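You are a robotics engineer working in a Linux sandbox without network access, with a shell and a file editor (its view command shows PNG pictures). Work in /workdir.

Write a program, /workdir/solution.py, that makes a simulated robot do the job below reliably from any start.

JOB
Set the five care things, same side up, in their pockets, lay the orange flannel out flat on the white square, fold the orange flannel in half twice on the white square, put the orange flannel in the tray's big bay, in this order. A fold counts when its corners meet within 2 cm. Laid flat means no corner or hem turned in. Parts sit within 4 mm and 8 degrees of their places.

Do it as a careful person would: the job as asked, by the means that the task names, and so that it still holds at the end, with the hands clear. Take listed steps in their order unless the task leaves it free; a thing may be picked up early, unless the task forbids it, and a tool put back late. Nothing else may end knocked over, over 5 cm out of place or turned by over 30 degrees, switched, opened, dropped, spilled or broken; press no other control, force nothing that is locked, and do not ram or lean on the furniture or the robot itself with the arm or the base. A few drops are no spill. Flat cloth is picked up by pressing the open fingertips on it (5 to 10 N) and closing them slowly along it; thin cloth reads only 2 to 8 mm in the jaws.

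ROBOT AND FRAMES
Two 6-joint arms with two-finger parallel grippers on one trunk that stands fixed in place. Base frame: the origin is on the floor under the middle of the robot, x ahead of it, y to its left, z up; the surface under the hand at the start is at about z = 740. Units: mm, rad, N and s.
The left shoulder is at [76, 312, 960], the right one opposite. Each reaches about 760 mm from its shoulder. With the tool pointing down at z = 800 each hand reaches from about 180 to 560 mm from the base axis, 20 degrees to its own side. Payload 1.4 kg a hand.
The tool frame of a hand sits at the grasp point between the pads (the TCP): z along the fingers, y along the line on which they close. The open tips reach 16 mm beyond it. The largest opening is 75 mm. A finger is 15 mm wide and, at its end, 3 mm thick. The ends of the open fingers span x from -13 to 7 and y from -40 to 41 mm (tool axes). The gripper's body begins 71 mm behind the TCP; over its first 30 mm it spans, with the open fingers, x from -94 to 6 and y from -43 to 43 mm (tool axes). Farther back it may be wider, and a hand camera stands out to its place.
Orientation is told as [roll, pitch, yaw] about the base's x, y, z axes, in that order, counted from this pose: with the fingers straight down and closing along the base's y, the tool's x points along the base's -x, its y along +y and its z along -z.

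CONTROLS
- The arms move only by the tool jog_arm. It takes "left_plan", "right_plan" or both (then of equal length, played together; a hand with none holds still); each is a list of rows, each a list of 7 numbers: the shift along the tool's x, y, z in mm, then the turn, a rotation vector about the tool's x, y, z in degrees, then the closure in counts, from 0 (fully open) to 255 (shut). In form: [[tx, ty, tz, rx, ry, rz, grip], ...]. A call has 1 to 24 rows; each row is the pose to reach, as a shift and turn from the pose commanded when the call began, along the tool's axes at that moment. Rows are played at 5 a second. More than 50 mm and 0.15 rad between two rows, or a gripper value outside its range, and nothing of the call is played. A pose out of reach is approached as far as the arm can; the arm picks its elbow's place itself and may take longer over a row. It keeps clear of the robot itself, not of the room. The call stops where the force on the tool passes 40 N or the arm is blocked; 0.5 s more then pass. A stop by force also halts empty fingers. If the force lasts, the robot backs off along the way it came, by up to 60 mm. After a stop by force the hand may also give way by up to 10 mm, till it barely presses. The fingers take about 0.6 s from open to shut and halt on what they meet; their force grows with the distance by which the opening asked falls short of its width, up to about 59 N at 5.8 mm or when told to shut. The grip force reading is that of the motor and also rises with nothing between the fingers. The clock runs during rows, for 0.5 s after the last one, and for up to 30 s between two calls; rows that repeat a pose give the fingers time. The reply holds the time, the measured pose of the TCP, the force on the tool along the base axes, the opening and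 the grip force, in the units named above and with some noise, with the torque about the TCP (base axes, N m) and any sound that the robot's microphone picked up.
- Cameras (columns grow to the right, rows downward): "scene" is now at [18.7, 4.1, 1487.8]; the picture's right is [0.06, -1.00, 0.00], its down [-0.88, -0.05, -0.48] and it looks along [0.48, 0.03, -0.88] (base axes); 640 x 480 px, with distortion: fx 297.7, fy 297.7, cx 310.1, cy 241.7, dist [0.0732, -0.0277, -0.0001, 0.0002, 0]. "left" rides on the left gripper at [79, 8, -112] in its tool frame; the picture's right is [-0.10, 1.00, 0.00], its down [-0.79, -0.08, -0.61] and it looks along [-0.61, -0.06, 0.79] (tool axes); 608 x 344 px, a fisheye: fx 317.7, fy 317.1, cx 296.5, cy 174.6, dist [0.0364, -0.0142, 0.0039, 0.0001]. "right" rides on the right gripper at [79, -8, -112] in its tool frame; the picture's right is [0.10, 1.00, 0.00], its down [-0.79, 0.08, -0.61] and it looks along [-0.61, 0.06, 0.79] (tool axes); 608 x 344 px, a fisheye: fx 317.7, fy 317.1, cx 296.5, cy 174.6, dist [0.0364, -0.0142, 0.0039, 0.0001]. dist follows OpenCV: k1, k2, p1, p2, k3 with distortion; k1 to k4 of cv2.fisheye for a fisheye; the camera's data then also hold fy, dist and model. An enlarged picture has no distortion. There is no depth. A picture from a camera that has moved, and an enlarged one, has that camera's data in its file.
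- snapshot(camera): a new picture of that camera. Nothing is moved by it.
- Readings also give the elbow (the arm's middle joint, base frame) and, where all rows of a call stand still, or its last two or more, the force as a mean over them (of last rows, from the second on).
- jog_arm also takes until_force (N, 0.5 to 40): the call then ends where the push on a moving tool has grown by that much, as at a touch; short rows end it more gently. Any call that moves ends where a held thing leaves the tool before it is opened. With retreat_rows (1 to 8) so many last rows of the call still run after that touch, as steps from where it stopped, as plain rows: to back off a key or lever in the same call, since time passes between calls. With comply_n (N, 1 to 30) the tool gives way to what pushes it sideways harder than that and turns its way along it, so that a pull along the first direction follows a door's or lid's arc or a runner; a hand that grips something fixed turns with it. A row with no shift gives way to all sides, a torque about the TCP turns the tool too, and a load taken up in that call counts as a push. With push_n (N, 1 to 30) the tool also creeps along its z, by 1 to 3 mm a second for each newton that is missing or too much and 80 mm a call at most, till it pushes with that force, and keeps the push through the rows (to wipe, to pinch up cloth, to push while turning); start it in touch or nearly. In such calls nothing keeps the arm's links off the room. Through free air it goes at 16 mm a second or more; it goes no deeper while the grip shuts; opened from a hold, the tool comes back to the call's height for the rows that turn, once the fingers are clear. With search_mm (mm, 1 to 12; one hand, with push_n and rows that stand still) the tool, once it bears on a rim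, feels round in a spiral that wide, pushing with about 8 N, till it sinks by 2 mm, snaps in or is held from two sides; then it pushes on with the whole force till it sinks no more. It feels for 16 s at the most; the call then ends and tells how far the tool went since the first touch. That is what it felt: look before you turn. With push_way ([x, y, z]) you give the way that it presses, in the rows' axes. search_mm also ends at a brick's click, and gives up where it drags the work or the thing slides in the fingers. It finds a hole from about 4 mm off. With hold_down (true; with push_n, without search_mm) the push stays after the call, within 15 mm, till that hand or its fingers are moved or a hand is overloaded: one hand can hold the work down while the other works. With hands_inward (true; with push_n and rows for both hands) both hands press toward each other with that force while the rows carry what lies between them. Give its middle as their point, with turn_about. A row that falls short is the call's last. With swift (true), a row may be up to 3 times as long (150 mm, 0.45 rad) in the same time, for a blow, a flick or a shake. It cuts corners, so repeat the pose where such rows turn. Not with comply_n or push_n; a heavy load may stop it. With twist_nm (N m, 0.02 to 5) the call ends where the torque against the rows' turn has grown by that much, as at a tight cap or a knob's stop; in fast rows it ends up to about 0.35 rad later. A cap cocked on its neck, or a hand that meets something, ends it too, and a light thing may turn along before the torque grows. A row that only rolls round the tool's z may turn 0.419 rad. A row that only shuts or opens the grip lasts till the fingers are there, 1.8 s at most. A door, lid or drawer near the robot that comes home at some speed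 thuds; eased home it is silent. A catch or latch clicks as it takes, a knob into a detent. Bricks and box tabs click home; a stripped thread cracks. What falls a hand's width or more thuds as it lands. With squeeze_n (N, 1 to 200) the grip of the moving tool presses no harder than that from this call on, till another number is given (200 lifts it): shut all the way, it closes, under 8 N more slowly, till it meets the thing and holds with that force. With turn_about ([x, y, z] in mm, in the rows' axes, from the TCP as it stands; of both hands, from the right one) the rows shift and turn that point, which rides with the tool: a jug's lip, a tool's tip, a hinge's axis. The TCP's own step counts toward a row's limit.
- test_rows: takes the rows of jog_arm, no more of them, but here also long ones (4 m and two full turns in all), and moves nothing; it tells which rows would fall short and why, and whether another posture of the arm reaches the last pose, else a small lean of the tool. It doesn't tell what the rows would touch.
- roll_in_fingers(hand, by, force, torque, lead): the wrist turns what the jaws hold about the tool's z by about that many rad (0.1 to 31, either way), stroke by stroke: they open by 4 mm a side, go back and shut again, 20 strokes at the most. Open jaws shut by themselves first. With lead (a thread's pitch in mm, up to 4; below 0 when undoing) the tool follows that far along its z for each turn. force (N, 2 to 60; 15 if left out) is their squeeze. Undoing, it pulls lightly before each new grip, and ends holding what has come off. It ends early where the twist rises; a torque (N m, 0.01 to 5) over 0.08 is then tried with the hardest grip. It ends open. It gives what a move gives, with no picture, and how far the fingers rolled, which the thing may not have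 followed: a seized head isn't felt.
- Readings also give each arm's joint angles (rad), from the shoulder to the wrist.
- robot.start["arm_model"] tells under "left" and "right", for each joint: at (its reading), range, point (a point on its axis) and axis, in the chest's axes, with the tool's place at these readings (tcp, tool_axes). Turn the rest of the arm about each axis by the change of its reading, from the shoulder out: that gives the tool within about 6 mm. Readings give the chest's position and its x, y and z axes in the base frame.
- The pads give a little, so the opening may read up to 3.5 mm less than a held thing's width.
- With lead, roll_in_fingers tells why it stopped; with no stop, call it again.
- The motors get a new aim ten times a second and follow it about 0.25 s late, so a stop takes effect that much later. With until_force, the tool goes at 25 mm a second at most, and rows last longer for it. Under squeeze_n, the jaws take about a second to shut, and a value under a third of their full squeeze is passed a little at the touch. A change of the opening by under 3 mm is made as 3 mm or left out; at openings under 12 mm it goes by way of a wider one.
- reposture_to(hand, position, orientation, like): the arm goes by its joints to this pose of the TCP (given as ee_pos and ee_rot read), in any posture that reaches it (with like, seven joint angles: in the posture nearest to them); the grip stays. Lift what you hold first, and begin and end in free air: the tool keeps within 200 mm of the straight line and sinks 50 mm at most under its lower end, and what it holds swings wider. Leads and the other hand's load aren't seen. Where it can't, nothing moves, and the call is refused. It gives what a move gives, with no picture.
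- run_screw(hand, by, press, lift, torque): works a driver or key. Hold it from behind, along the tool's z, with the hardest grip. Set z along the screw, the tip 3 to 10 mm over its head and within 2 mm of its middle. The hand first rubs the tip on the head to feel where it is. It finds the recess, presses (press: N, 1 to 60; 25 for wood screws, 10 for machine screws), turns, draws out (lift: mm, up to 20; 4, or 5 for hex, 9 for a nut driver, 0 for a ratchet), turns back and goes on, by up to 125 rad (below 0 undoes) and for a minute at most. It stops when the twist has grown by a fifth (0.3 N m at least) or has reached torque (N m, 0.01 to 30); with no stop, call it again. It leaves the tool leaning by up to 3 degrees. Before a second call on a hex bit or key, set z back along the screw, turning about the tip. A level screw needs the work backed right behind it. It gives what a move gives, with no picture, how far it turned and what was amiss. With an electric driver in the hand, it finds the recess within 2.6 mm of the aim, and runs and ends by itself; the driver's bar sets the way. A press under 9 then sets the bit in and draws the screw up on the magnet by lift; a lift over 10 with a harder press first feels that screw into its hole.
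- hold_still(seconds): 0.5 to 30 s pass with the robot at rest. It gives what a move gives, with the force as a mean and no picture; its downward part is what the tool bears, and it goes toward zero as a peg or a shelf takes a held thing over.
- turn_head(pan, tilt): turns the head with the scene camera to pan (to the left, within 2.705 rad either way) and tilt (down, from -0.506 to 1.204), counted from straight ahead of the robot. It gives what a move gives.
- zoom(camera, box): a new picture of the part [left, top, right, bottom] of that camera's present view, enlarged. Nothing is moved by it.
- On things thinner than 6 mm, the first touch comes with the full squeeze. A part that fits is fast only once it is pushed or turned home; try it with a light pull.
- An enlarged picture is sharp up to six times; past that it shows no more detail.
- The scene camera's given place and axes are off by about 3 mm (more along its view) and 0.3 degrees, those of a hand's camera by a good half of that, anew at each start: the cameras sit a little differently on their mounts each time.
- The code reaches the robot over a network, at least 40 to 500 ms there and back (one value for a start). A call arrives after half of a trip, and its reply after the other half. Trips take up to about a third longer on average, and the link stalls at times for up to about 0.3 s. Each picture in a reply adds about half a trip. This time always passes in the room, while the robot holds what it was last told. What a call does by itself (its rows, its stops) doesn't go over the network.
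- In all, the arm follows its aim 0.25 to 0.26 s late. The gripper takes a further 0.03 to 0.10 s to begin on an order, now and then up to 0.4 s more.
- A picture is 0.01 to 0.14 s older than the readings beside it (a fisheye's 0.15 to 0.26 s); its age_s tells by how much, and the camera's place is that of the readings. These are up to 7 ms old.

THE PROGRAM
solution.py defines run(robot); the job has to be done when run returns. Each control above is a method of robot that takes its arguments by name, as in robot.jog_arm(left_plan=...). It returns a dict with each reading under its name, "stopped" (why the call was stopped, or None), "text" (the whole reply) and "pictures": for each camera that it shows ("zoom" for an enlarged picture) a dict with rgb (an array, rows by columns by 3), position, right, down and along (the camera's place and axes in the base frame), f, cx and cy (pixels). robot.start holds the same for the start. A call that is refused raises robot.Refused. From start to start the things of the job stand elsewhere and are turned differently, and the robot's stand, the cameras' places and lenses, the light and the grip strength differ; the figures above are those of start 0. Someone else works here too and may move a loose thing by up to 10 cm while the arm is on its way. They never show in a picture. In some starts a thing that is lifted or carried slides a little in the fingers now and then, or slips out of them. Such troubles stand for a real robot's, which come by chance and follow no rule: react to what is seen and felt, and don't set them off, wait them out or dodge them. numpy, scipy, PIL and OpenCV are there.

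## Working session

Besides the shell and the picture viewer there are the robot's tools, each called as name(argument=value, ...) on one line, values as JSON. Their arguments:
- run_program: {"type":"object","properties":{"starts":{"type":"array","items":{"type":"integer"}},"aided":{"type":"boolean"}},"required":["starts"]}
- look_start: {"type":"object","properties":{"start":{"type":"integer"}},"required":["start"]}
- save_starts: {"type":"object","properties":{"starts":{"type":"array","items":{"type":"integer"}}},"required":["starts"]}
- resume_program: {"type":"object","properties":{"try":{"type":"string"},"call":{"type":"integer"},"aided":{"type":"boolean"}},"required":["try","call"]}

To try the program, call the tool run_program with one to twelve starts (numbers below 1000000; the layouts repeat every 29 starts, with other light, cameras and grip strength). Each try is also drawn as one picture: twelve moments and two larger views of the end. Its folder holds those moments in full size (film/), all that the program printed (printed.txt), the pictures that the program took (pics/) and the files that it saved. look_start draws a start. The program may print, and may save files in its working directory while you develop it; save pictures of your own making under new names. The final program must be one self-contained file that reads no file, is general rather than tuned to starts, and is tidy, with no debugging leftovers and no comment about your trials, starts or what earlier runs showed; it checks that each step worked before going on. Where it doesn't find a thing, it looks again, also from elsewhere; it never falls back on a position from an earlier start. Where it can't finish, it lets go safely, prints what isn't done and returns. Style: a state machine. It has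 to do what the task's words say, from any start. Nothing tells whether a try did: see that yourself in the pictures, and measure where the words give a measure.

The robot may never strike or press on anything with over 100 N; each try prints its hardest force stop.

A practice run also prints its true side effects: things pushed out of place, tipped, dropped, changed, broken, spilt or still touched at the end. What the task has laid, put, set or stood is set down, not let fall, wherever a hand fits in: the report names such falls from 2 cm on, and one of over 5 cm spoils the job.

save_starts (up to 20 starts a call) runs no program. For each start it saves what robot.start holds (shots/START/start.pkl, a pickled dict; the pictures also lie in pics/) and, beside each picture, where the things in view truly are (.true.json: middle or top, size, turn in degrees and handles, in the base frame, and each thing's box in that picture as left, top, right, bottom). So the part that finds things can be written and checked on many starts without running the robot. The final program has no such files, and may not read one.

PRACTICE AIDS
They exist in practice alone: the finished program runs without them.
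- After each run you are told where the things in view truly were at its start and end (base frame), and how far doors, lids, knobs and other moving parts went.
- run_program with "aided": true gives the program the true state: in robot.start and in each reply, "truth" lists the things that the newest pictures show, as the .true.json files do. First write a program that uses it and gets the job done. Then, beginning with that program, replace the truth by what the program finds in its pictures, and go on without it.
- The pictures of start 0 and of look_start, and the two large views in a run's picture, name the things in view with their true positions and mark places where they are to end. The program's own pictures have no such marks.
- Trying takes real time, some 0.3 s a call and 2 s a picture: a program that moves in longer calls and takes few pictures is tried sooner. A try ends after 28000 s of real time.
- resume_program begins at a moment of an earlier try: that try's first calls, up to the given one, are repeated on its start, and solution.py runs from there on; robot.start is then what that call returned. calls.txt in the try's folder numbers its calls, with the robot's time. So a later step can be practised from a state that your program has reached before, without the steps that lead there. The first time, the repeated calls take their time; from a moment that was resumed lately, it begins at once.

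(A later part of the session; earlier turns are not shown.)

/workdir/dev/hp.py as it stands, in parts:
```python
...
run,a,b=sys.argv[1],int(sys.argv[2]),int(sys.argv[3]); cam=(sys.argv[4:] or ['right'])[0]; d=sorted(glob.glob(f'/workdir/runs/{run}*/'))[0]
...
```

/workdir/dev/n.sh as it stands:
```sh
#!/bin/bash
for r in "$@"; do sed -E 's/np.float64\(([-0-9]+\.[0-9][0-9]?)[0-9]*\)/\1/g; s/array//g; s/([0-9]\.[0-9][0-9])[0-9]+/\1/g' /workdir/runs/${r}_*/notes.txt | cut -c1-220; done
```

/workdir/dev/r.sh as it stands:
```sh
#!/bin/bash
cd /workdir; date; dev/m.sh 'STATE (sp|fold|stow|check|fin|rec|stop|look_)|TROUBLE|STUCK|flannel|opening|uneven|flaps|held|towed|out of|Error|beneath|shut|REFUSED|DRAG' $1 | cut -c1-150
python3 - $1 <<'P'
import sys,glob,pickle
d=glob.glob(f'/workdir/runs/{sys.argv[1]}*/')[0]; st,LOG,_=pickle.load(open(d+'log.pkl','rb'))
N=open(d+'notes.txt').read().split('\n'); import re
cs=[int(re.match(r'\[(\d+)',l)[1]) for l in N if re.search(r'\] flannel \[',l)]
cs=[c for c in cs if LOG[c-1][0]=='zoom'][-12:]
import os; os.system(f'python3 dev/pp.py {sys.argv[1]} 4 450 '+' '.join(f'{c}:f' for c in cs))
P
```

View /workdir/v/o.png

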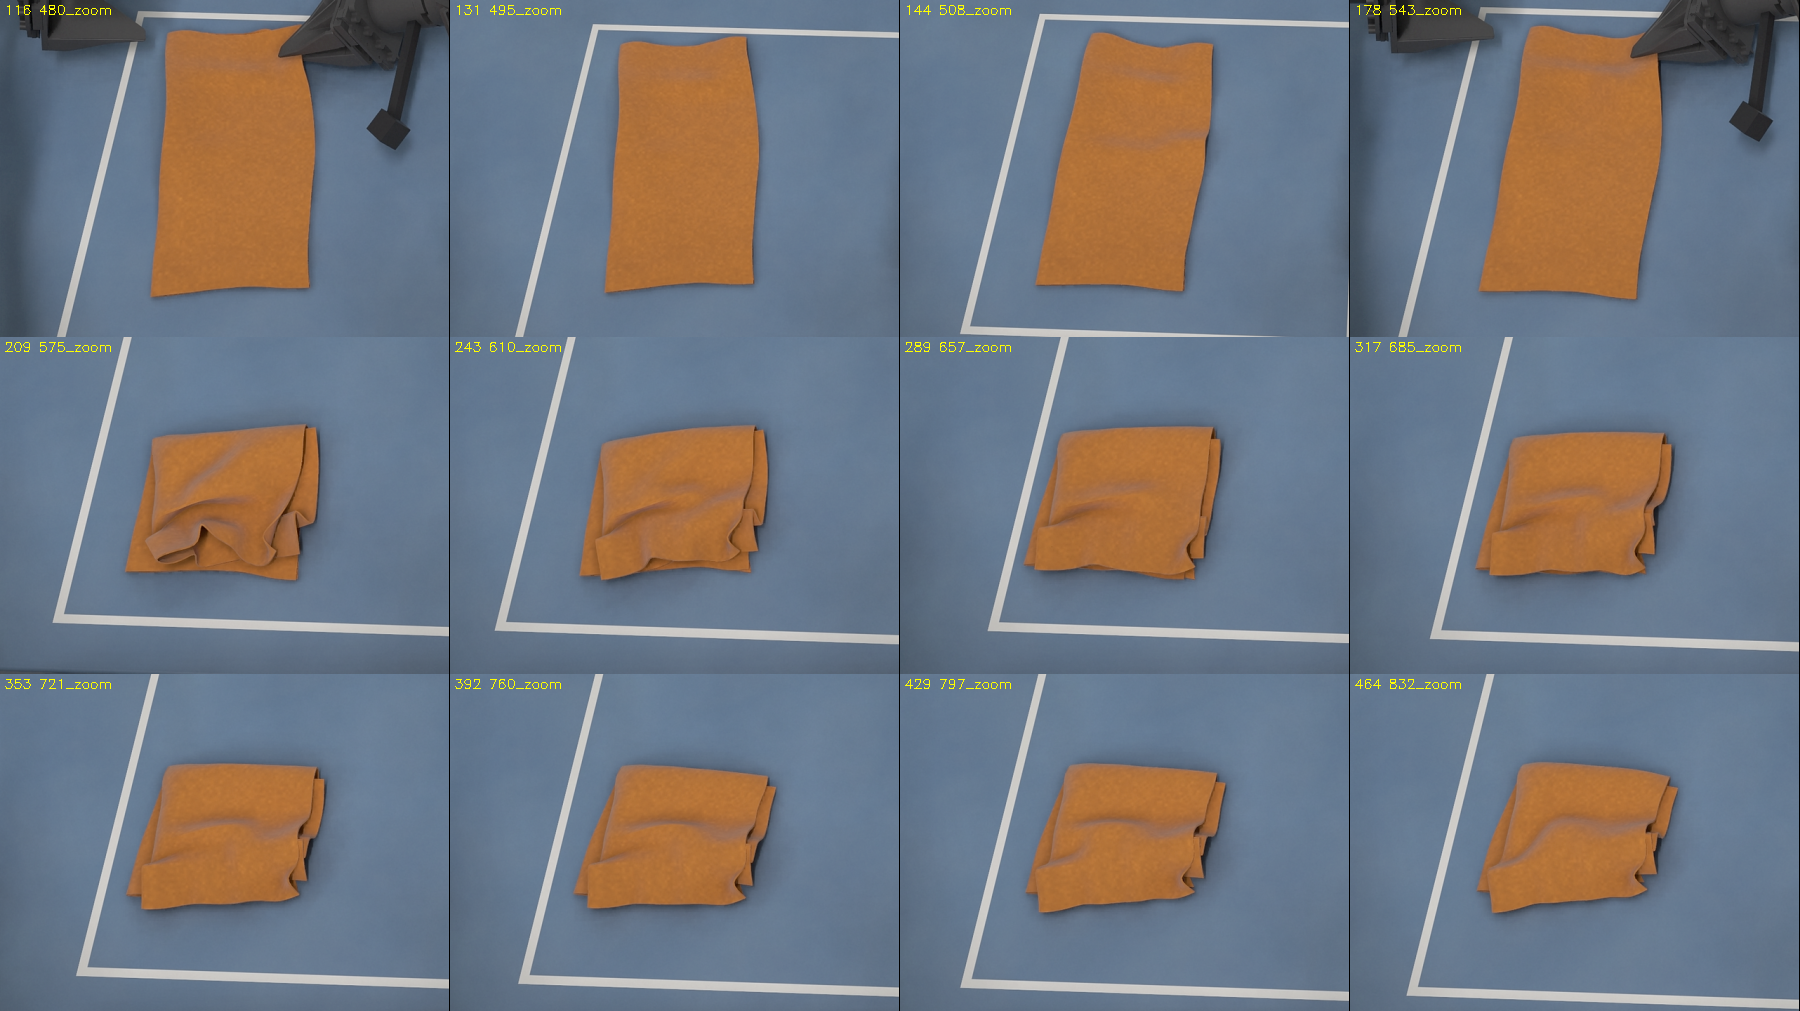

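```bash
cd /workdir; cat dev/hp.py; cat dev/s.sh; ls runs/164_start164/pics | awk -F_ '{print $2}' | sort | uniq -c; ls runs/164_start164/pics | grep png | sed -n 1,140p | tr '\n' ' '
```

```text
import sys,glob,pickle,os,cv2,numpy as np
# hp.py run first last [cam]: crops of all hand pictures between calls
run,a,b=sys.argv[1],int(sys.argv[2]),int(sys.argv[3]); cam=(sys.argv[4:] or ['right'])[0]; d=sorted(glob.glob(f'/workdir/runs/{run}*/'))[0]
st,LOG,_=pickle.load(open(d+'log.pkl','rb'))
fs=[f for f in sorted(glob.glob(d+'pics/*.png'),key=lambda f:int(os.path.basename(f).split('_')[0])) if not os.path.basename(f).startswith('000_')]
calls=[i for i,(nm,k,r) in enumerate(LOG,1) for c in (r.get('pictures') or {})]; fs=fs[len(fs)-len(calls):]; ims=[]
for c,f in zip(calls,fs):
    if a<=c<=b and cam in f:
        im=np.clip(255*(cv2.resize(cv2.imread(f)[50:215,140:360],(400,300),interpolation=cv2.INTER_CUBIC)/255.)**.7,0,255).astype(np.uint8); cv2.putText(im,str(c),(4,16),0,.6,(0,255,255),2); ims.append(im)
n=4
while len(ims)%n: ims.append(ims[0]*0)
cv2.imwrite('/workdir/v/o.png',np.vstack([np.hstack(ims[i:i+n]) for i in range(0,len(ims),n)]))
#!/bin/bash
cd /workdir; dev/r.sh $1 >/dev/null; date; dev/n.sh $1 | grep -E 'STATE (sp|fold|stow|check|fin|stop|look_)|TROUBLE|STUCK|flannel|opening|uneven|flaps|held|towed|out of|Error|beneath|shut|REFUSED|DRAG|stretch|gathered|slid' | cut -c1-190;  ls -l --time-style=full-iso runs/$1_*/*.pkl runs/$1_*/solution.py | awk '{print substr($7,1,8),$9}' | sort | sed 's/runs.*\///' | tr '\n' ' '
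     10 left.json
     10 left.png
     29 right.json
     29 right.png
     16 scene.json
     16 scene.png
     47 zoom.json
     47 zoom.png
360_zoom.png 361_scene.png 362_zoom.png 376_scene.png 377_zoom.png 380_left.png 392_right.png 398_right.png 407_right.png 414_right.png 416_scene.png 417_zoom.png 425_right.png 430_zoom.png 432_zoom.png 436_zoom.png 438_zoom.png 445_scene.png 446_zoom.png 449_left.png 462_right.png 473_right.png 477_right.png 479_scene.png 480_zoom.png 486_zoom.png 488_zoom.png 494_scene.png 495_zoom.png 507_scene.png 508_zoom.png 511_left.png 524_right.png 537_right.png 540_right.png 542_scene.png 543_zoom.png 551_right.png 555_zoom.png 559_zoom.png 561_zoom.png 565_zoom.png 567_zoom.png 574_scene.png 575_zoom.png 576_zoom.png 579_left.png 590_right.png 593_right.png 600_zoom.png 602_zoom.png 609_scene.png 610_zoom.png 611_zoom.png 614_left.png 625_right.png 628_right.png 637_right.png 641_right.png 646_right.png 650_zoom.png 652_zoom.png 656_scene.png 657_zoom.png 658_zoom.png 661_left.png 671_right.png 675_right.png 684_scene.png 685_zoom.png 686_zoom.png 689_left.png 700_right.png 704_right.png 712_zoom.png 714_zoom.png 720_scene.png 721_zoom.png 722_zoom.png 725_left.png 736_right.png 743_right.png 751_zoom.png 753_zoom.png 759_scene.png 760_zoom.png 761_zoom.png 764_left.png 775_right.png 779_right.png 788_zoom.png 790_zoom.png 796_scene.png 797_zoom.png 798_zoom.png 801_left.png 813_right.png 816_right.png 824_zoom.png 826_zoom.png 831_scene.png 832_zoom.png 
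```

```bash
cd /workdir; python3 dev/hp.py 164 25 190; cp v/o.png v/a.png; cd runs/164_start164/pics; python3 - <<'E'
import cv2,numpy as np
fs=['417','430','432','436','438','446','543','555','559','561','565','567']
ims=[]
for f in fs:
    im=cv2.imread(f+'_zoom.png'); im=cv2.resize(im,(480,360)); cv2.putText(im,f,(4,16),0,.6,(0,255,255),2); ims.append(im)
cv2.imwrite('/workdir/v/b.png',np.vstack([np.hstack(ims[i:i+4]) for i in (0,4,8)]))
E
```

```text
(no output)
```

View /workdir/v/a.png

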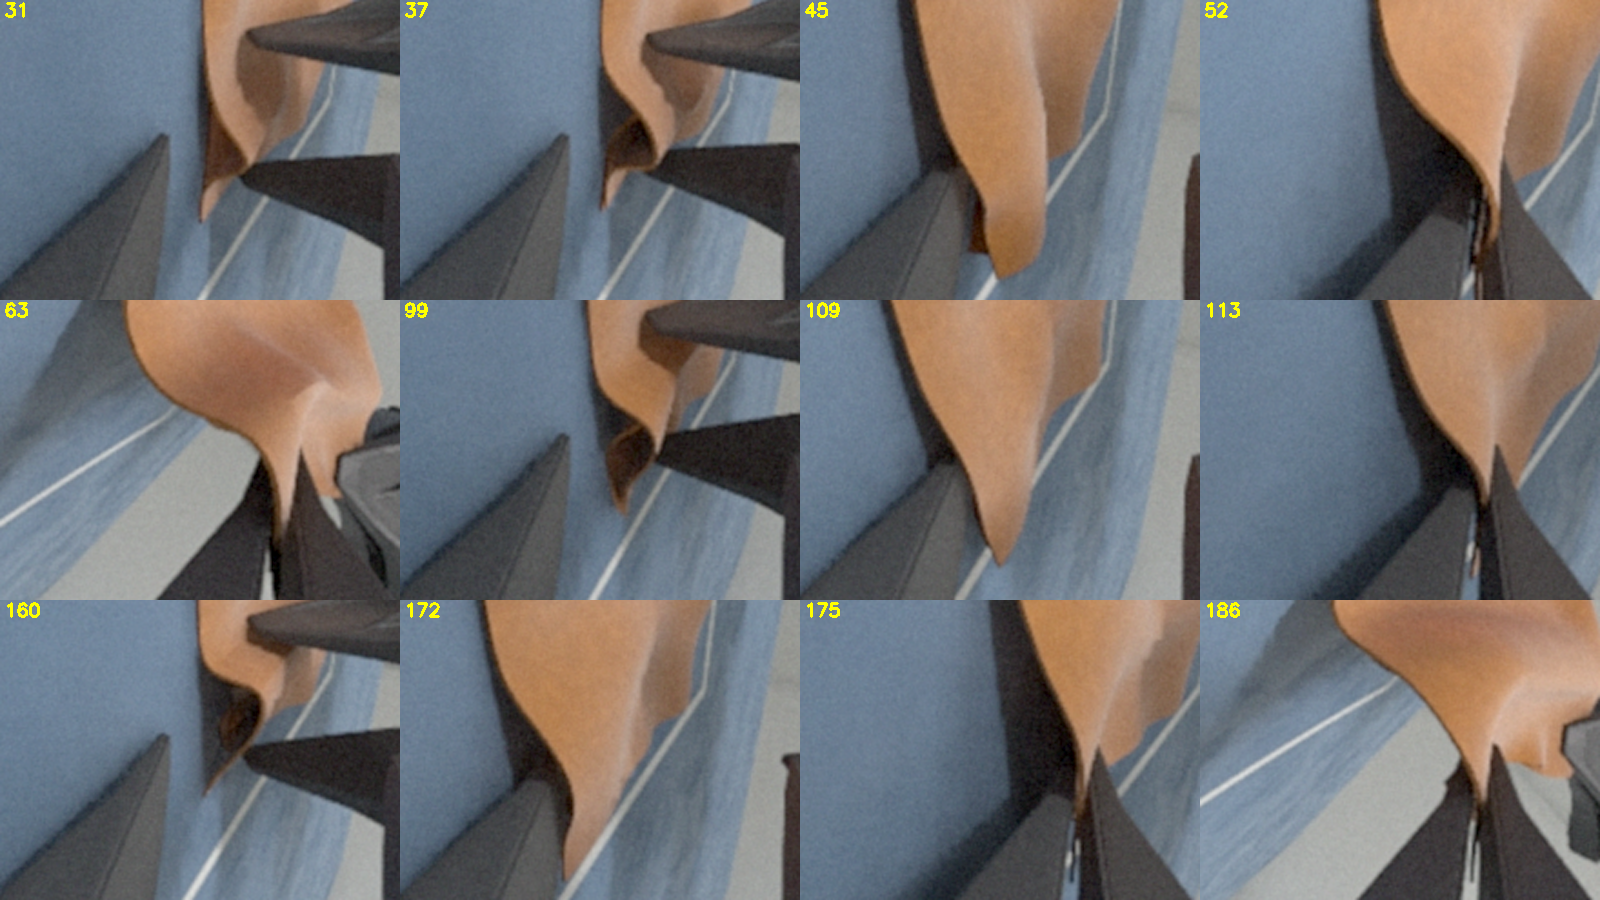

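View /workdir/v/b.png

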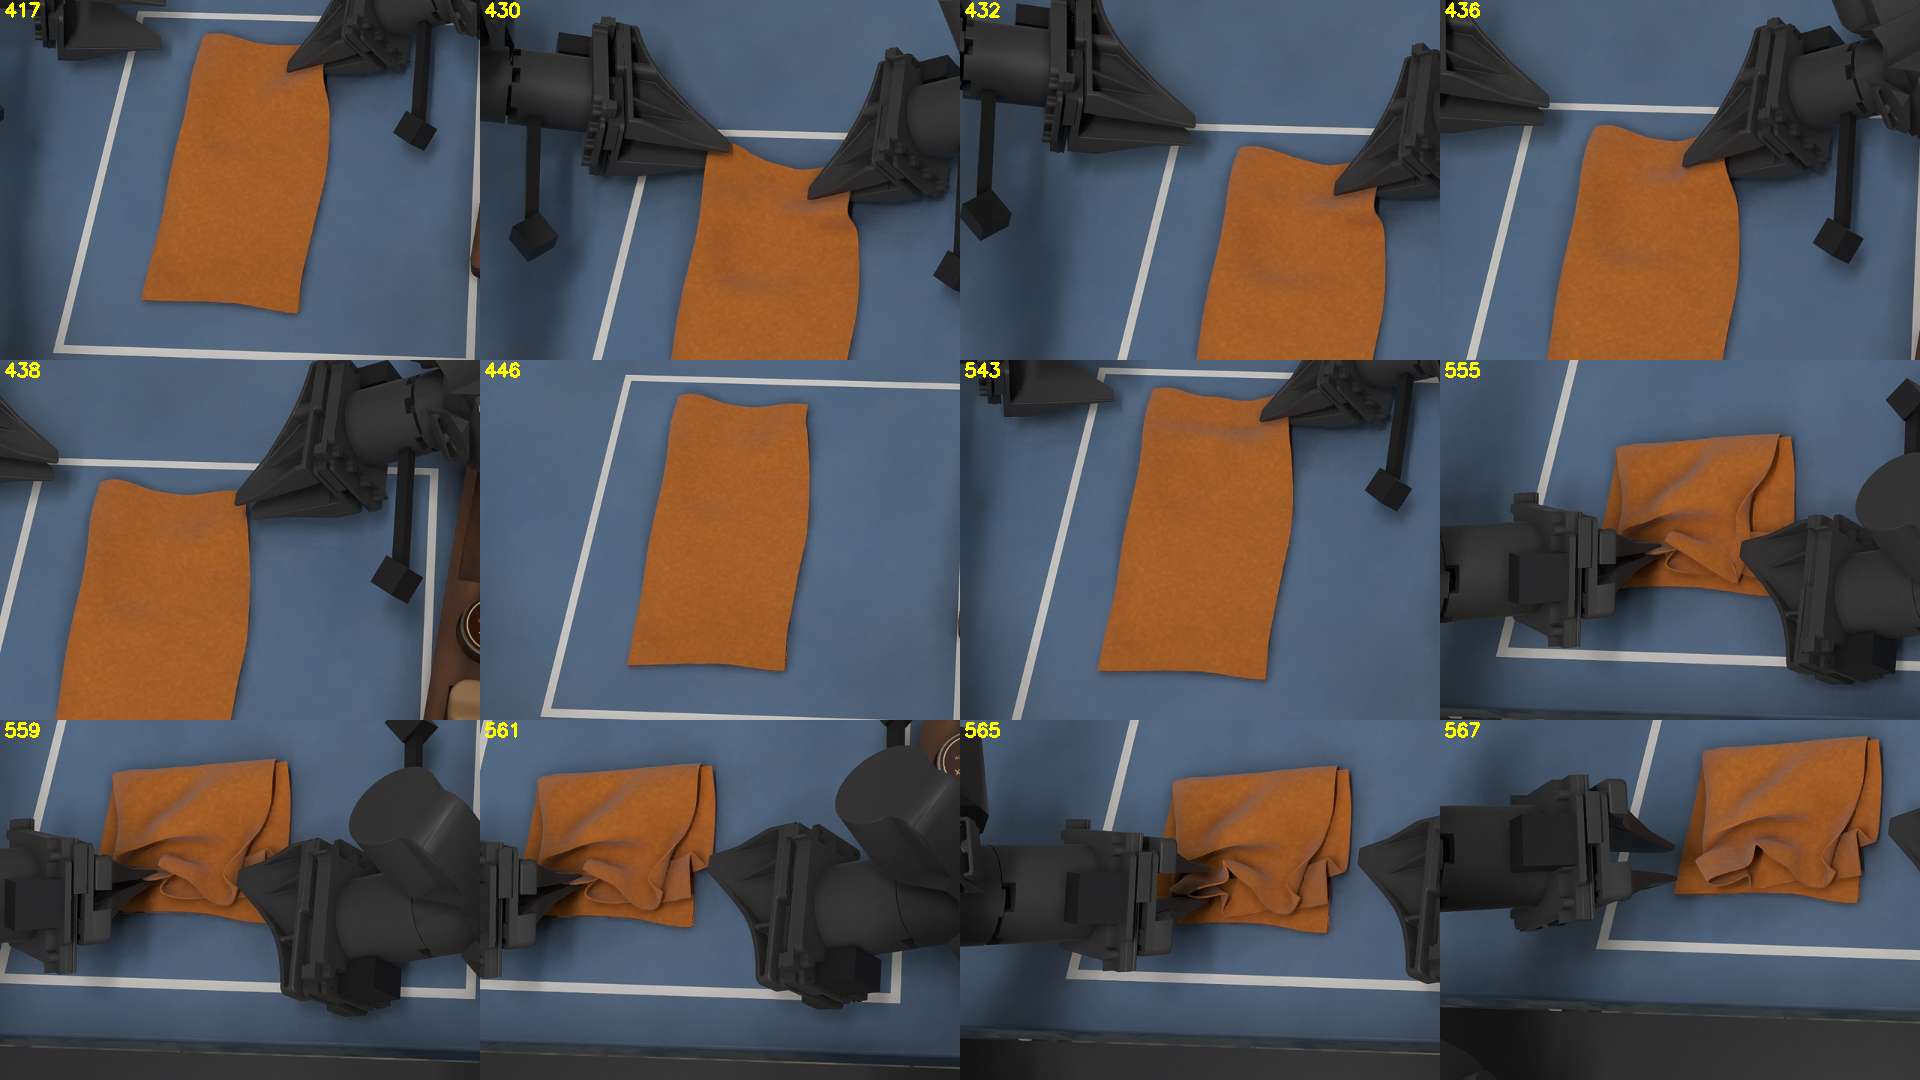

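```bash
cd /workdir; for r in $(ls runs | grep -E '^1(4[5-9]|5|6)'); do if grep -q flaps runs/$r/notes.txt 2>/dev/null; then echo "== $r"; grep -E 'flaps|held|beneath|TRUE2|bite|shut right' runs/$r/notes.txt | grep -A9 -B3 flaps | grep -v '^--' | sed 's/flannel \[\[.*\] [0-9]* TRUE2/TRUE2/' | cut -c1-150 | tail -12; fi; done
```

```text
== 148_start128
[328] pinched 6.5 6.5 stopped in row 12 (right hand): the held thing left the tool; the commanded pose is now the measured one
[332] shut right 2.1 55.0 None
[392] shut right 1.9 44.6 None
[401] flaps 124.14 5.7 [26.48, 14.19] true [[-515.0, 23.0], [-515.0, 23.0], [-515.0, 23.0], [-515.0, 23.0]]
[403] beneath 0.0 1.7
[406] held [1.98, -1.04, 4.81] [-2.16, 5.44, -2.07] [0.13, 1.38, 13.11] [2.34, -0.58, 7.8]
[436] shut right 3.4 59.3 None
[440] beneath 0.74 3.4
[463] gathered 30.9 [314.22, 57.1, 741.91] [-2.6, 3.7, 7.8] stopped in row 6 (left hand): the held thing left the tool; the commanded pose is now the 
[490] shut right 3.4 48.6 None
[494] beneath 0.0 3.4
== 149_start128
[92] shut right 2.5 56.5 None
[96] beneath 0.13 2.5
[110] flaps 124.36 1.76 [31.5, 15.38] true [[-211.0, -31.0], [-214.0, -29.0], [34.0, -17.0], [23.0, 5.0]]
[112] beneath 0.0 2.3
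[116] held [2.21, -3.44, -0.25] [4.04, 5.47, -2.74]
[118] snap TRUE2 max 37 rel [-3, 2] [12, 6] [17, 30] at [289.0, 56.0, 741.0]
[127] TRUE2 max 32 rel [-4, 2] [6, 4] [13, 25] at [289.0, 56.0, 741.0]
[155] shut right 4.0 60.0 None
[161] beneath 0.0 4.0
[165] snap TRUE2 max 23 rel [-10, -1] [-6, 1] [7, 9] at [293.0, 141.0, 934.0]
[169] snap TRUE2 max 23 rel [-1, 8] [2, 2] [9, -10] at [612.0, -243.0, 834.0]
[170] held [-16.46, 0.03, -6.61]
== 150_start128
[43] shut right 2.5 55.4 None
[46] beneath 0.12 2.5
[57] flaps 124.68 7.48 [32.82, 11.69] true [[-214.0, -33.0], [-218.0, -31.0], [36.0, -19.0], [39.0, -17.0]]
[59] beneath 0.0 2.5
[61] held [2.1, -2.82, 2.27] [1.4, 8.13, -3.83]
[63] snap TRUE2 max 20 rel [-4, 2] [7, 2] [-2, 8] at [276.0, 60.0, 742.0]
[72] TRUE2 max 9 rel [-4, 2] [5, 1] [1, 3] at [277.0, 56.0, 741.0]
[99] TRUE2 max 21 rel [-21, 1] [-13, -3] [-14, -1] at [305.0, 54.0, 755.0]
[131] TRUE2 max 22 rel [-22, -3] [-16, -5] [-16, -3] at [321.0, 46.0, 755.0]
[161] shut right 4.8 59.7 None
[166] beneath 0.0 4.8
[168] snap TRUE2 max 33 rel [-30, -9] [-27, -9] [-24, -9] at [325.0, 123.0, 938.0]
== 159_start116
[12] shut right 2.2 58.2 None
[72] shut right 2.5 58.7 None
[81] flaps 124.65 10.63 [28.23, 11.41] true [[-223.0, -37.0], [-223.0, -39.0], [31.0, -29.0], [27.0, -21.0]]
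[83] beneath 0.0 2.5
[85] held [-2.97, -6.79, -3.79] [-2.0, 5.99, -1.31]
[94] TRUE2 max 11 rel [-1, -3] [-2, -9] [-6, 1] at [282.0, 110.0, 741.0]
[118] shut right 3.8 59.3 None
[122] beneath 0.0 3.8
[127] held [-6.32, -6.51, -1.56]
[133] TRUE2 max 18 rel [-3, 0] [-17, -4] [-13, 0] at [522.0, -234.0, 746.0]
== 161_start149
[362] shut right 2.3 41.0 None
[421] shut right 2.5 51.2 None
[431] flaps 125.94 10.19 [25.91, 11.96] true [[-480.0, -207.0], [-480.0, -207.0], [-480.0, -207.0], [-480.0, -207.0]]
[433] beneath 0.0 2.5
[435] held [-3.65, -4.59, -1.54] [0.0, 13.19, -5.08]
[471] shut right 4.6 47.5 None
[475] beneath 0.09 4.4
[479] held [0.33, -10.84, -3.05]
== 162_start156
[256] shut right 2.2 46.4 None
[315] shut right 1.8 49.8 None
[324] flaps 124.33 -5.93 [28.05, 22.68] true [[-483.0, -174.0], [-483.0, -174.0], [-483.0, -174.0], [-483.0, -174.0]]
[326] beneath 0.02 1.8
[328] held [0.72, -6.48, -4.09] [-4.15, 8.74, -5.43]
[422] shut right 3.2 48.6 None
[426] beneath 0.0 3.2
[431] held [-6.31, -1.33, -1.47]
== 163_start164
[298] shut right 2.2 43.6 None
[354] bite 18.0
[356] shut right 2.5 52.6 None
[365] flaps 125.55 14.12 [32.38, 20.25] true [[-485.0, -205.0], [-485.0, -205.0], [-485.0, -205.0], [-485.0, -205.0]]
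[367] beneath 0.0 2.5
[369] held [0.4, -8.71, -3.98] [-1.65, 10.69, -3.48]
== 164_start164
[172] bite 17.0
[174] shut right 2.5 49.0 None
[184] flaps 125.14 16.85 [28.86, 17.4] true [[-229.0, -36.0], [-230.0, -36.0], [25.0, -25.0], [9.0, -10.0]]
[186] beneath 0.15 2.5
[188] held [-4.83, -4.86, -5.95] [-7.0, 8.02, -6.28]
[190] snap TRUE2 max 35 rel [-1, 1] [6, 3] [16, 26] at [282.0, 162.0, 741.0]
[194] snap TRUE2 max 34 rel [-2, 1] [14, 1] [16, 20] at [282.0, 161.0, 741.0]
[196] snap TRUE2 max 33 rel [-2, 1] [14, 1] [16, 20] at [282.0, 161.0, 741.0]
[200] snap TRUE2 max 32 rel [-2, 1] [14, -1] [17, 18] at [271.0, 170.0, 741.0]
[202] snap TRUE2 max 27 rel [-2, 1] [14, -2] [15, 15] at [271.0, 170.0, 741.0]
[209] TRUE2 max 27 rel [-2, 1] [14, -2] [15, 15] at [271.0, 170.0, 741.0]
[234] snap TRUE2 max 19 rel [2, 1] [16, -4] [13, 8] at [282.0, 163.0, 741.0]
```

```bash
cd /workdir; sed -n 1,210p src/e_arm.py; cat src/i_hands.py | sed -n 1,120p; cat src/k_flannel.py
```

```text
class Trouble(Exception):
    """A step could not be done."""


class Missing(Trouble):
    """Something is not to be seen."""


def counts(opening):
    return float(np.clip(255 * (1 - opening / 75.0), 0, 255))


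TIP = np.array([3.0, 0.0, 16.0])


def tips_at(point, yaw, tilt=0.0):
    """The tool's pose with the middle between the fingertips at the point."""
    R = tool_axes(yaw, tilt)
    return pose(R, np.asarray(point, float) - R @ TIP)


class Arm:
    """One arm. Its readings are off by unknown joint and mount errors, which it learns from its
    camera; all poses given to it and by it are the corrected ones."""

    SPREAD = np.array([0.03] * 6 + [7.0] * 3 + [2.0] * 3 + [0.003] * 3)
    FRICTION = np.array([0.002, 0.006, 0.005, 0.009, 0.01, 0.01])

    def __init__(self, link, side):
        self.link, self.side = link, side
        self.sign = 1 if side == "left" else -1
        self.kin = Kinematics(link.last, side)
        self.errors = np.zeros(len(self.SPREAD))
        self.sightings = []
        self.aim = self.read()
        self.mount = inverse(self.aim) @ View(link.last["pictures"][side]).T
        self.grip = counts(self.opening)
        self.offset, self.sense, self.table_colour = np.zeros(6), np.ones(6), None
        self.adrift, self.creep = False, -UP

    @property
    def opening(self):
        return self.link.last[self.side + "_opening"]

    @property
    def joints(self):
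        return np.array(self.link.last[self.side + "_joint angles"])[self.kin.used]

    @property
    def force(self):
        last = self.link.last
        return np.array(last.get(self.side + "_mean force", last[self.side + "_contact_force"]))

    @property
    def torque(self):
        return np.array(self.link.last[self.side + "_ft_torque"])

    @property
    def tip(self):
        return apply(self.tool, TIP)

    def down(self):
        """The way down, in the axes of the next call's rows."""
        return (-self.aim[2, :3]).round(4).tolist()

    def read(self):
        return reading_pose(self.link.last, self.side)

    def allow_for_creep(self):
        """A push moves the commanded pose on by a length that only the readings show."""
        self.aim = shifted(self.aim, self.creep * (self.creep @ (self.read()[:3, 3] - self.aim[:3, 3])))

    def renew_aim(self):
        """Stops and pushes leave the commanded pose uncertain; a move to a pose named outright makes it known again."""
        like = np.array(self.link.last[self.side + "_joint angles"], float)
        angles = Rotation.from_matrix(self.aim[:3, :3] @ TOOL_DOWN).as_euler("xyz")
        try:
            self.link.call("reposture_to", hand=self.side, position=self.aim[:3, 3].tolist(), orientation=angles.tolist(),
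                           like=like.tolist())
        except self.link.robot.Refused as refusal:
            note('REFUSED', refusal)  #D
            return
        self.adrift = False

    def sag(self, q):
        """How the wrist gives under the gripper's weight."""
        T, points, axes = self.kin.chain(q)
        moments = (np.cross(points[5] + 40 * T[:3, 2] - points, -UP) * axes).sum(1)
        return moments * np.array([0, 0, 0, 8e-5, 4e-5, 0])

    def correction(self, q, errors, sag=None):
        sag = self.sag(q) if sag is None else sag
        return pose(np.eye(3), errors[6:9]) @ self.kin.forward(q + errors[:6] + sag) @ inverse(self.kin.forward(q))

    @property
    def tool(self):
        return self.correction(self.joints, self.errors) @ self.read()

    def true_mount(self, errors):
        return nudged(self.mount, errors[9:])

    def picture(self):
        """A picture from the hand's camera, with its best known pose and the gripper masked."""
        view = View(self.link.call("snapshot", camera=self.side)["pictures"][self.side])
        view.joints, view.read = self.joints, view.T @ inverse(self.mount)
        view.mount = self.mount
        view.hidden = gripper_mask(view, self.opening)
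        view.table = self.table_colour = table_colour(view, self.table_colour)
        self.place(view)
        return view

    def place(self, view):
        view.tool = self.correction(view.joints, self.errors) @ view.read
        view.T = view.tool @ self.true_mount(self.errors)

    def learn(self, view, camera, info):
        """Take in a measured camera pose (info: its weight, for shifts and turns about the tool)."""
        spread = np.linalg.inv(info + 1e-6 * np.eye(6)) * 2 + np.diag([0.7] * 3 + [0.002] * 3) ** 2
        weight = np.linalg.cholesky(np.linalg.inv(spread)).T
        self.sightings.append((view.joints, self.sag(view.joints), view.read, camera, view.tool[:3, 3], weight))
        self.sightings = self.sightings[:8] + self.sightings[8:][-14:]
        for _ in range(2):
            info, pull = np.diag(self.SPREAD ** -2), -self.errors / self.SPREAD ** 2
            for q, sag, read, camera, about, weight in self.sightings:
                tool = self.correction(q, self.errors, sag) @ read
                expected = tool @ self.true_mount(self.errors)
                step = camera @ inverse(expected)
                miss = weight @ np.concatenate([apply(step, about) - about, rotvec(step[:3, :3])])
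                R, lever = tool[:3, :3], about - expected[:3, 3]
                J = np.zeros((6, len(self.errors)))
                J[:, :6] = self.kin.jacobian(q + self.errors[:6])[1]
                J[:3, 6:9], J[:3, 9:12], J[3:, 12:] = np.eye(3), R, R
                J[:3, 12:] = np.cross(R.T, lever).T
                J = weight @ J
                trust = 1 / (1 + miss @ miss / 36) if len(self.sightings) > 3 else 1.0
                info += trust * J.T @ J
                pull += trust * J.T @ miss
            self.errors = self.errors + np.linalg.solve(info, pull)

    def joints_for(self, goal):
        """The joint readings at which the tool truly stands at the goal, or None."""
        q = self.kin.solve(shifted(goal, -self.errors[6:9]), 0.1)
        if q is None:
            return None
        q = q - self.errors[:6] - self.sag(q)
        return q if q[2] > 0.3 and self.kin.within(q, 0.015) else None

    def bearing(self, point):
        return math.atan2(point[1] - self.kin.foot[1], point[0] - self.kin.foot[0])

    def easy_joints(self, goal, bend=0.55):
        """The joint angles at the goal if it is in reach with room to spare in the elbow and the wrist."""
        q = self.kin.solve(shifted(goal, -self.errors[6:9]))
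        if q is None:
            return None
        q = q - self.errors[:6]
        return q if q[2] > bend and self.kin.within(q, 0.07) else None

    def comfortable(self, goal, bend=0.62):
        return self.easy_joints(goal, bend) is not None

    def least_tilt(self, points, yaw, most=0.85, least=0.0):
        """The smallest tilt about the level closing line at which the fingertips reach all the points."""
        for tilt in np.arange(least, most + 0.01, 0.05):
            if all(self.comfortable(tips_at(p, yaw, tilt)) for p in points):
                return tilt
        return None

    def aim_joints(self):
        q = self.kin.solve(self.aim, 0.1)
        return self.joints if q is None else q

    def true_pose(self, q):
        return self.correction(q, self.errors) @ self.kin.forward(q)

    def path(self, goals, step, count=None, after=None):
        """Joint readings along straight lines through the goals, about `step` mm apart."""
        q0 = self.aim_joints() if after is None else after
        p0 = self.true_pose(q0)[:3, 3]
        rows = []
        for goal in goals:
            q1 = self.need_joints(goal)
            turns = [self.kin.forward(q0 + (q1 - q0) * s)[:3, :3] for s in np.linspace(0, 1, 5)]
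            turn = 4 * max(np.linalg.norm(rotvec(a.T @ b)) for a, b in zip(turns, turns[1:]))
            n = count or max(1, math.ceil(np.linalg.norm(goal[:3, 3] - p0) / step), math.ceil(turn / min(0.13, step / 200)))
            for s in np.arange(1, n) / n:
                q = q0 + (q1 - q0) * s
                R = self.true_pose(q)[:3, :3]
                straight = self.joints_for(pose(R, p0 + (goal[:3, 3] - p0) * s))
                rows.append(q if straight is None else straight)
            rows.append(q1)
            q0, p0 = q1, goal[:3, 3]
        return rows

    def poses(self, path):
        """The poses to command for a path, split where a step would be too long for one row."""
        poses, q0, T0 = [], self.aim_joints(), self.aim
        for q in path:
            T = self.kin.forward(q)
            n = max(math.ceil(np.linalg.norm(T[:3, 3] - T0[:3, 3]) / 47),
                    math.ceil(np.linalg.norm(rotvec(T0[:3, :3].T @ T[:3, :3])) / 0.14))
            poses += [self.kin.forward(q0 + (q - q0) * i / n) for i in range(1, n)] + [T]
            q0, T0 = q, T
        return poses

    def rows(self, poses, grips=None):
        grips = [self.grip] * len(poses) if grips is None else grips
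        steps = [inverse(self.aim) @ T for T in poses]
        return [[round(float(v), 3) for v in (*D[:3, 3], *np.degrees(rotvec(D[:3, :3])), g)] for D, g in zip(steps, grips)]

class Hands:
    """Moves of the two arms over the table, and what they learn from their own cameras."""

    TRAVEL = 85.0

    def __init__(self, link, table):
        self.link, self.table = link, table
        self.left, self.right = self.arms = [Arm(link, "left"), Arm(link, "right")]

    @staticmethod
    def parking(arm):
        return pose(tool_axes(arm.sign * 0.6), [225, arm.sign * 565, TABLE + 215])

    @staticmethod
    def lowest(arm, T):
        return apply(T, hand_points(arm.opening))[:, 2].min() - TABLE

    def raised(self, arm, T, height):
        """The pose lifted till no part of the hand is below the height, and drawn in if that is out of reach."""
        lift = UP * max(0.0, height - self.lowest(arm, T))
        inward = unit([*(arm.kin.foot - T[:2, 3]), 0])
        for draw in (0, 15, 30, 50, 80, 120):
            for pitch in (0, 0.15, 0.3, 0.5):
                goal = arm.within_limits(nudged(T, [*(lift + inward * draw), *(np.cross(UP, inward) * pitch)]), 0.16)
                if arm.easy_joints(goal, 0.4) is not None:
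                    return goal
        return T

    def way_to(self, arm, goal, height=TRAVEL):
        """Poses that lead the empty hand up, across and down to the goal."""
        here = arm.tool
        first, last = self.raised(arm, here, height), self.raised(arm, goal, height)
        a, b = arm.need_joints(first), arm.need_joints(last)
        across = [arm.true_pose(a + (b - a) * s) for s in np.linspace(0, 1, 2 + int(np.abs(b - a).max() / 0.3))[1:-1]]
        return [first] + [self.raised(arm, T, height) for T in across] + [last, goal]

    def travel(self, goals, rest=0, height=TRAVEL):
        """Take one empty hand, or both, to their goals."""
        plans = {}
        for arm, goal in goals.items():
            *way, end = self.way_to(arm, goal, height)
            path = arm.path(way, 45)
            plans[arm] = (arm.poses(path + arm.path([end], 20, after=path[-1])), None)
        stopped = play(self.link, {arm: (poses + poses[-1:] * rest, None) for arm, (poses, _) in plans.items()})
        if stopped:
            raise Trouble(stopped)

    def park(self, *arms):
        """Take the hands aside, the one that is farther out first."""
        for arm in sorted(arms or self.arms, key=lambda arm: -arm.tip[0]):
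            if np.linalg.norm(arm.tool[:3, 3] - self.parking(arm)[:3, 3]) > 40:
                self.travel({arm: self.parking(arm)}, 1)
                if arm.adrift:
                    arm.renew_aim()

    @staticmethod
    def back_off(arm, length):
        """Draw the fingers back along themselves, and a little up."""
        arm.play([shifted(arm.aim, (UP * 10 - arm.aim[:3, 2] * length) * s) for s in np.linspace(0.25, 1, 4)])

    def together(self, ways, step, rest=0, **options):
        """Move the hands through their goals in step with each other; gives the reason for a stop, if any."""
        count = max(math.ceil(len(arm.path(way, step)) / len(way)) for arm, way in ways.items())
        plans = {arm: arm.poses(arm.path(way, step, count)) for arm, way in ways.items()}
        return play(self.link, {arm: (poses + poses[-1:] * rest, None) for arm, poses in plans.items()}, **options)

    def press(self, tools, force, rows=8):
        """Take the hands to just over these poses and press their fingertips down. Gives the options that keep the push."""
        for arm in sorted(tools, key=lambda arm: tools[arm][0, 3]):
            above = shifted(tools[arm], UP * 12)
            if np.linalg.norm(apply(above, HAND_BODY) - apply(arm.tool, HAND_BODY), axis=1).max() > 75:
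                self.travel({arm: above}, 3)
            elif arm.move(above, step=15, rest=3):
                raise Trouble(f"the {arm.side} hand has met something")
        options = dict(push_n=force, push_way=[0, 0, 1] if len(tools) > 1 else [*tools][0].down())
        for _ in range(3):
            aims = {arm: shifted(arm.aim, (tool[:3, 3] - arm.tool[:3, 3]) * [0.8, 0.8, 0]) for arm, tool in tools.items()}
            heights = {arm: arm.tip[2] for arm in tools}
            stopped = play(self.link, {arm: ([aim] * rows, None) for arm, aim in aims.items()}, **options)
            note('pressed', stopped, *[(arm.tip - apply(tool, TIP), arm.force) for arm, tool in tools.items()])  #D
            if stopped:
                raise Trouble(stopped)
            if all(arm.force[2] > 0.6 * force or arm.tip[2] > heights[arm] - 1 for arm in tools):
                break
        return options

    def draw(self, drags, force):
        """Press with the fingertips of one hand or of both, draw them along the table and lift them."""
        for drag in drags:
            drag.arm.grip = counts(drag.opening)
        options = self.press({drag.arm: drag.tool for drag in drags}, force)
        ends = {drag.arm: shifted(drag.tool, drag.shift + UP * (drag.arm.tool[2, 3] - drag.tool[2, 3])) for drag in drags}
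        stopped = self.together({arm: [end] for arm, end in ends.items()}, 8, 3, **options)
        note('drawn', stopped, *[(arm.tool[:3, 3] - end[:3, 3], arm.force) for arm, end in ends.items()])  #D
        self.lift_off(ends, 55)

    def lift_off(self, arms, height):
        """End a push by going straight up."""
        rises = [*np.arange(8, height, 12), height, height]
        stopped = play(self.link, {arm: ([shifted(arm.aim, UP * rise) for rise in rises], None) for arm in arms})
        for arm in arms:
            arm.allow_for_creep()
        return stopped

    def shove(self, drag):
        """Lower the fingertips behind something, push it along the table and take them away."""
        arm, above = drag.arm, shifted(drag.tool, UP * 30)
        arm.grip = counts(drag.opening)
        self.travel({arm: above})
        arm.settle(above, drag.tool, 3.0, 2)
        view = arm.picture()
        if drag.thing is None:
            self.sight_tray(arm, view)
        elif spot_thing(view, drag.thing.kind, drag.thing.T, 0.02)[1] < 0.3:
            raise Trouble(f"the {drag.thing.kind.name} is not where it was")
        arm.glide(above, drag.tool, until_force=8)
        note('behind', arm.tool[:3, 3] - drag.tool[:3, 3], self.link.last['stopped'])  #D
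        if arm.tool[2, 3] - drag.tool[2, 3] < 7:
            arm.move(shifted(drag.tool, drag.shift), step=8, rest=3, lead=arm.offset, until_force=18 if drag.thing else 32)
        note('shoved', arm.tool[:3, 3] - drag.tool[:3, 3] - drag.shift, self.link.last['stopped'], arm.force)  #D
def level(point, height=0.0):
    return np.array([point[0], point[1], TABLE + height])


def toward(angle):
    return rot_z(angle)[:, 0]


def angle_of(way):
    return math.atan2(way[1], way[0])


def across(way):
    """The level direction to the left of this one."""
    return np.cross(UP, way)


def enclosed(polygons):
    following = np.roll(polygons, -1, -2)
    return 0.5 * (polygons[..., 0] * following[..., 1] - polygons[..., 1] * following[..., 0]).sum(-1)


class Flannel:
    """The flannel as one picture shows it.

    outline: its edge, laid on the table, and pixels: where that shows;
    corners: the four that span most of it, near right, far right, far left and near left."""

    SIDE = 252.0
    CORNERS = np.array([[-1, -1, 0], [1, -1, 0], [1, 1, 0], [-1, 1, 0]]) / 2

    def __init__(self, view, height=1.5):
        self.view, mask = view, cloth_mask(view)
        contours = cv2.findContours(cv2.morphologyEx(mask, cv2.MORPH_OPEN, np.ones((3, 3))), cv2.RETR_EXTERNAL, cv2.CHAIN_APPROX_NONE)[0]
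        contours = sorted((c[:, 0].astype(float) for c in contours if len(c) > 50), key=len, reverse=True)
        if not contours:
            raise Missing("the flannel is not to be seen")
        colours = tints(view)
        grey = np.uint8((colours[..., 1] < -0.13) & (colours[..., 2] < 0) & (mask == 0)) * 255
        hidden = cv2.morphologyEx(grey, cv2.MORPH_OPEN, np.ones((7, 7))) | getattr(view, "hidden", 0)
        pixels = np.vstack(contours)
        self.seen = view.inside(pixels, 3) & (sample(cv2.dilate(hidden, np.ones((9, 9))), pixels) == 0)
        self.points = view.on_plane(pixels, TABLE + height) - UP * height
        self.outline, self.pixels = self.points[:len(contours[0])], contours[0]
        self.area = abs(enclosed(self.outline))
        self.corners = self.widest_corners()
        self.middle = self.corners.mean(0)

    def widest_corners(self):
        hull = cv2.approxPolyDP(cv2.convexHull(np.float32(self.outline[:, :2])), 0.8, True)[:, 0].astype(float)
        if len(hull) < 4:
            raise Missing("the flannel is not to be seen")
        quads = hull[np.array(list(itertools.combinations(range(len(hull)), 4)))]
        quad = quads[np.abs(enclosed(quads)).argmax()]
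        quad = quad if enclosed(quad) > 0 else quad[::-1]
        quad = max((np.roll(quad, i, 0) for i in range(4)), key=lambda q: (q * self.CORNERS[:, :2]).sum())
        return np.array([level(corner) for corner in quad])

    def corner(self, near, outward, reach=30.0):
        """The corner near a point that sticks out in the given direction; None if it doesn't show."""
        close = np.linalg.norm(self.points - near, axis=1) < reach
        best = np.where(close, self.points @ outward, -np.inf).argmax()
        found = close[best] and self.seen[best] and np.linalg.norm(self.points[best] - near) < reach - 3
        return self.points[best] if found else None

    def reach_from(self, point, way):
        """Where a line from the point along the way meets the outline."""
        offsets = self.outline - point
        near = np.abs(offsets @ across(way)) < 8
        if not near.any():
            raise Trouble("the flannel is not where it was")
        return point + way * (offsets[near] @ way).max()

    @property
    def outward(self):
        """For each corner, the way in which it points."""
        corners = self.corners
        return np.array([unit(unit(corners[i] - corners[i - 1]) + unit(corners[i] - corners[i - 3])) for i in range(4)])

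    @property
    def along(self):
        """The way from its near side to its far side."""
        return unit(self.corners[1:3].sum(0) - self.corners[[0, 3]].sum(0))

    @property
    def turn(self):
        offsets = self.corners - self.middle
        return math.atan2(np.cross(self.CORNERS, offsets)[:, 2].sum(), (self.CORNERS * offsets).sum())

    def slack(self, pair):
        """By how much two corners lie nearer to each other than those of the flat flannel."""
        return np.linalg.norm(np.diff(self.CORNERS[pair], axis=0)) * self.SIDE - np.linalg.norm(np.diff(self.corners[pair], axis=0))

    def is_flat(self, slack):
        """Whether it lies spread out, short of its full size by no more than the slack."""
        pairs = itertools.combinations(range(4), 2)
        return max(self.slack(list(pair)) for pair in pairs) < slack and self.area > (self.SIDE - slack) ** 2

    def is_folded(self, times):
        """Whether it has the size of the flannel folded in half so many times, with the corners on each other."""
        sides = np.linalg.norm(self.corners - np.roll(self.corners, 1, 0), axis=1)
        sides = np.sort(sides) / self.SIDE * [2, 2, times, times]
        return 0.72 < sides.min() and sides.max() < 1.17
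```

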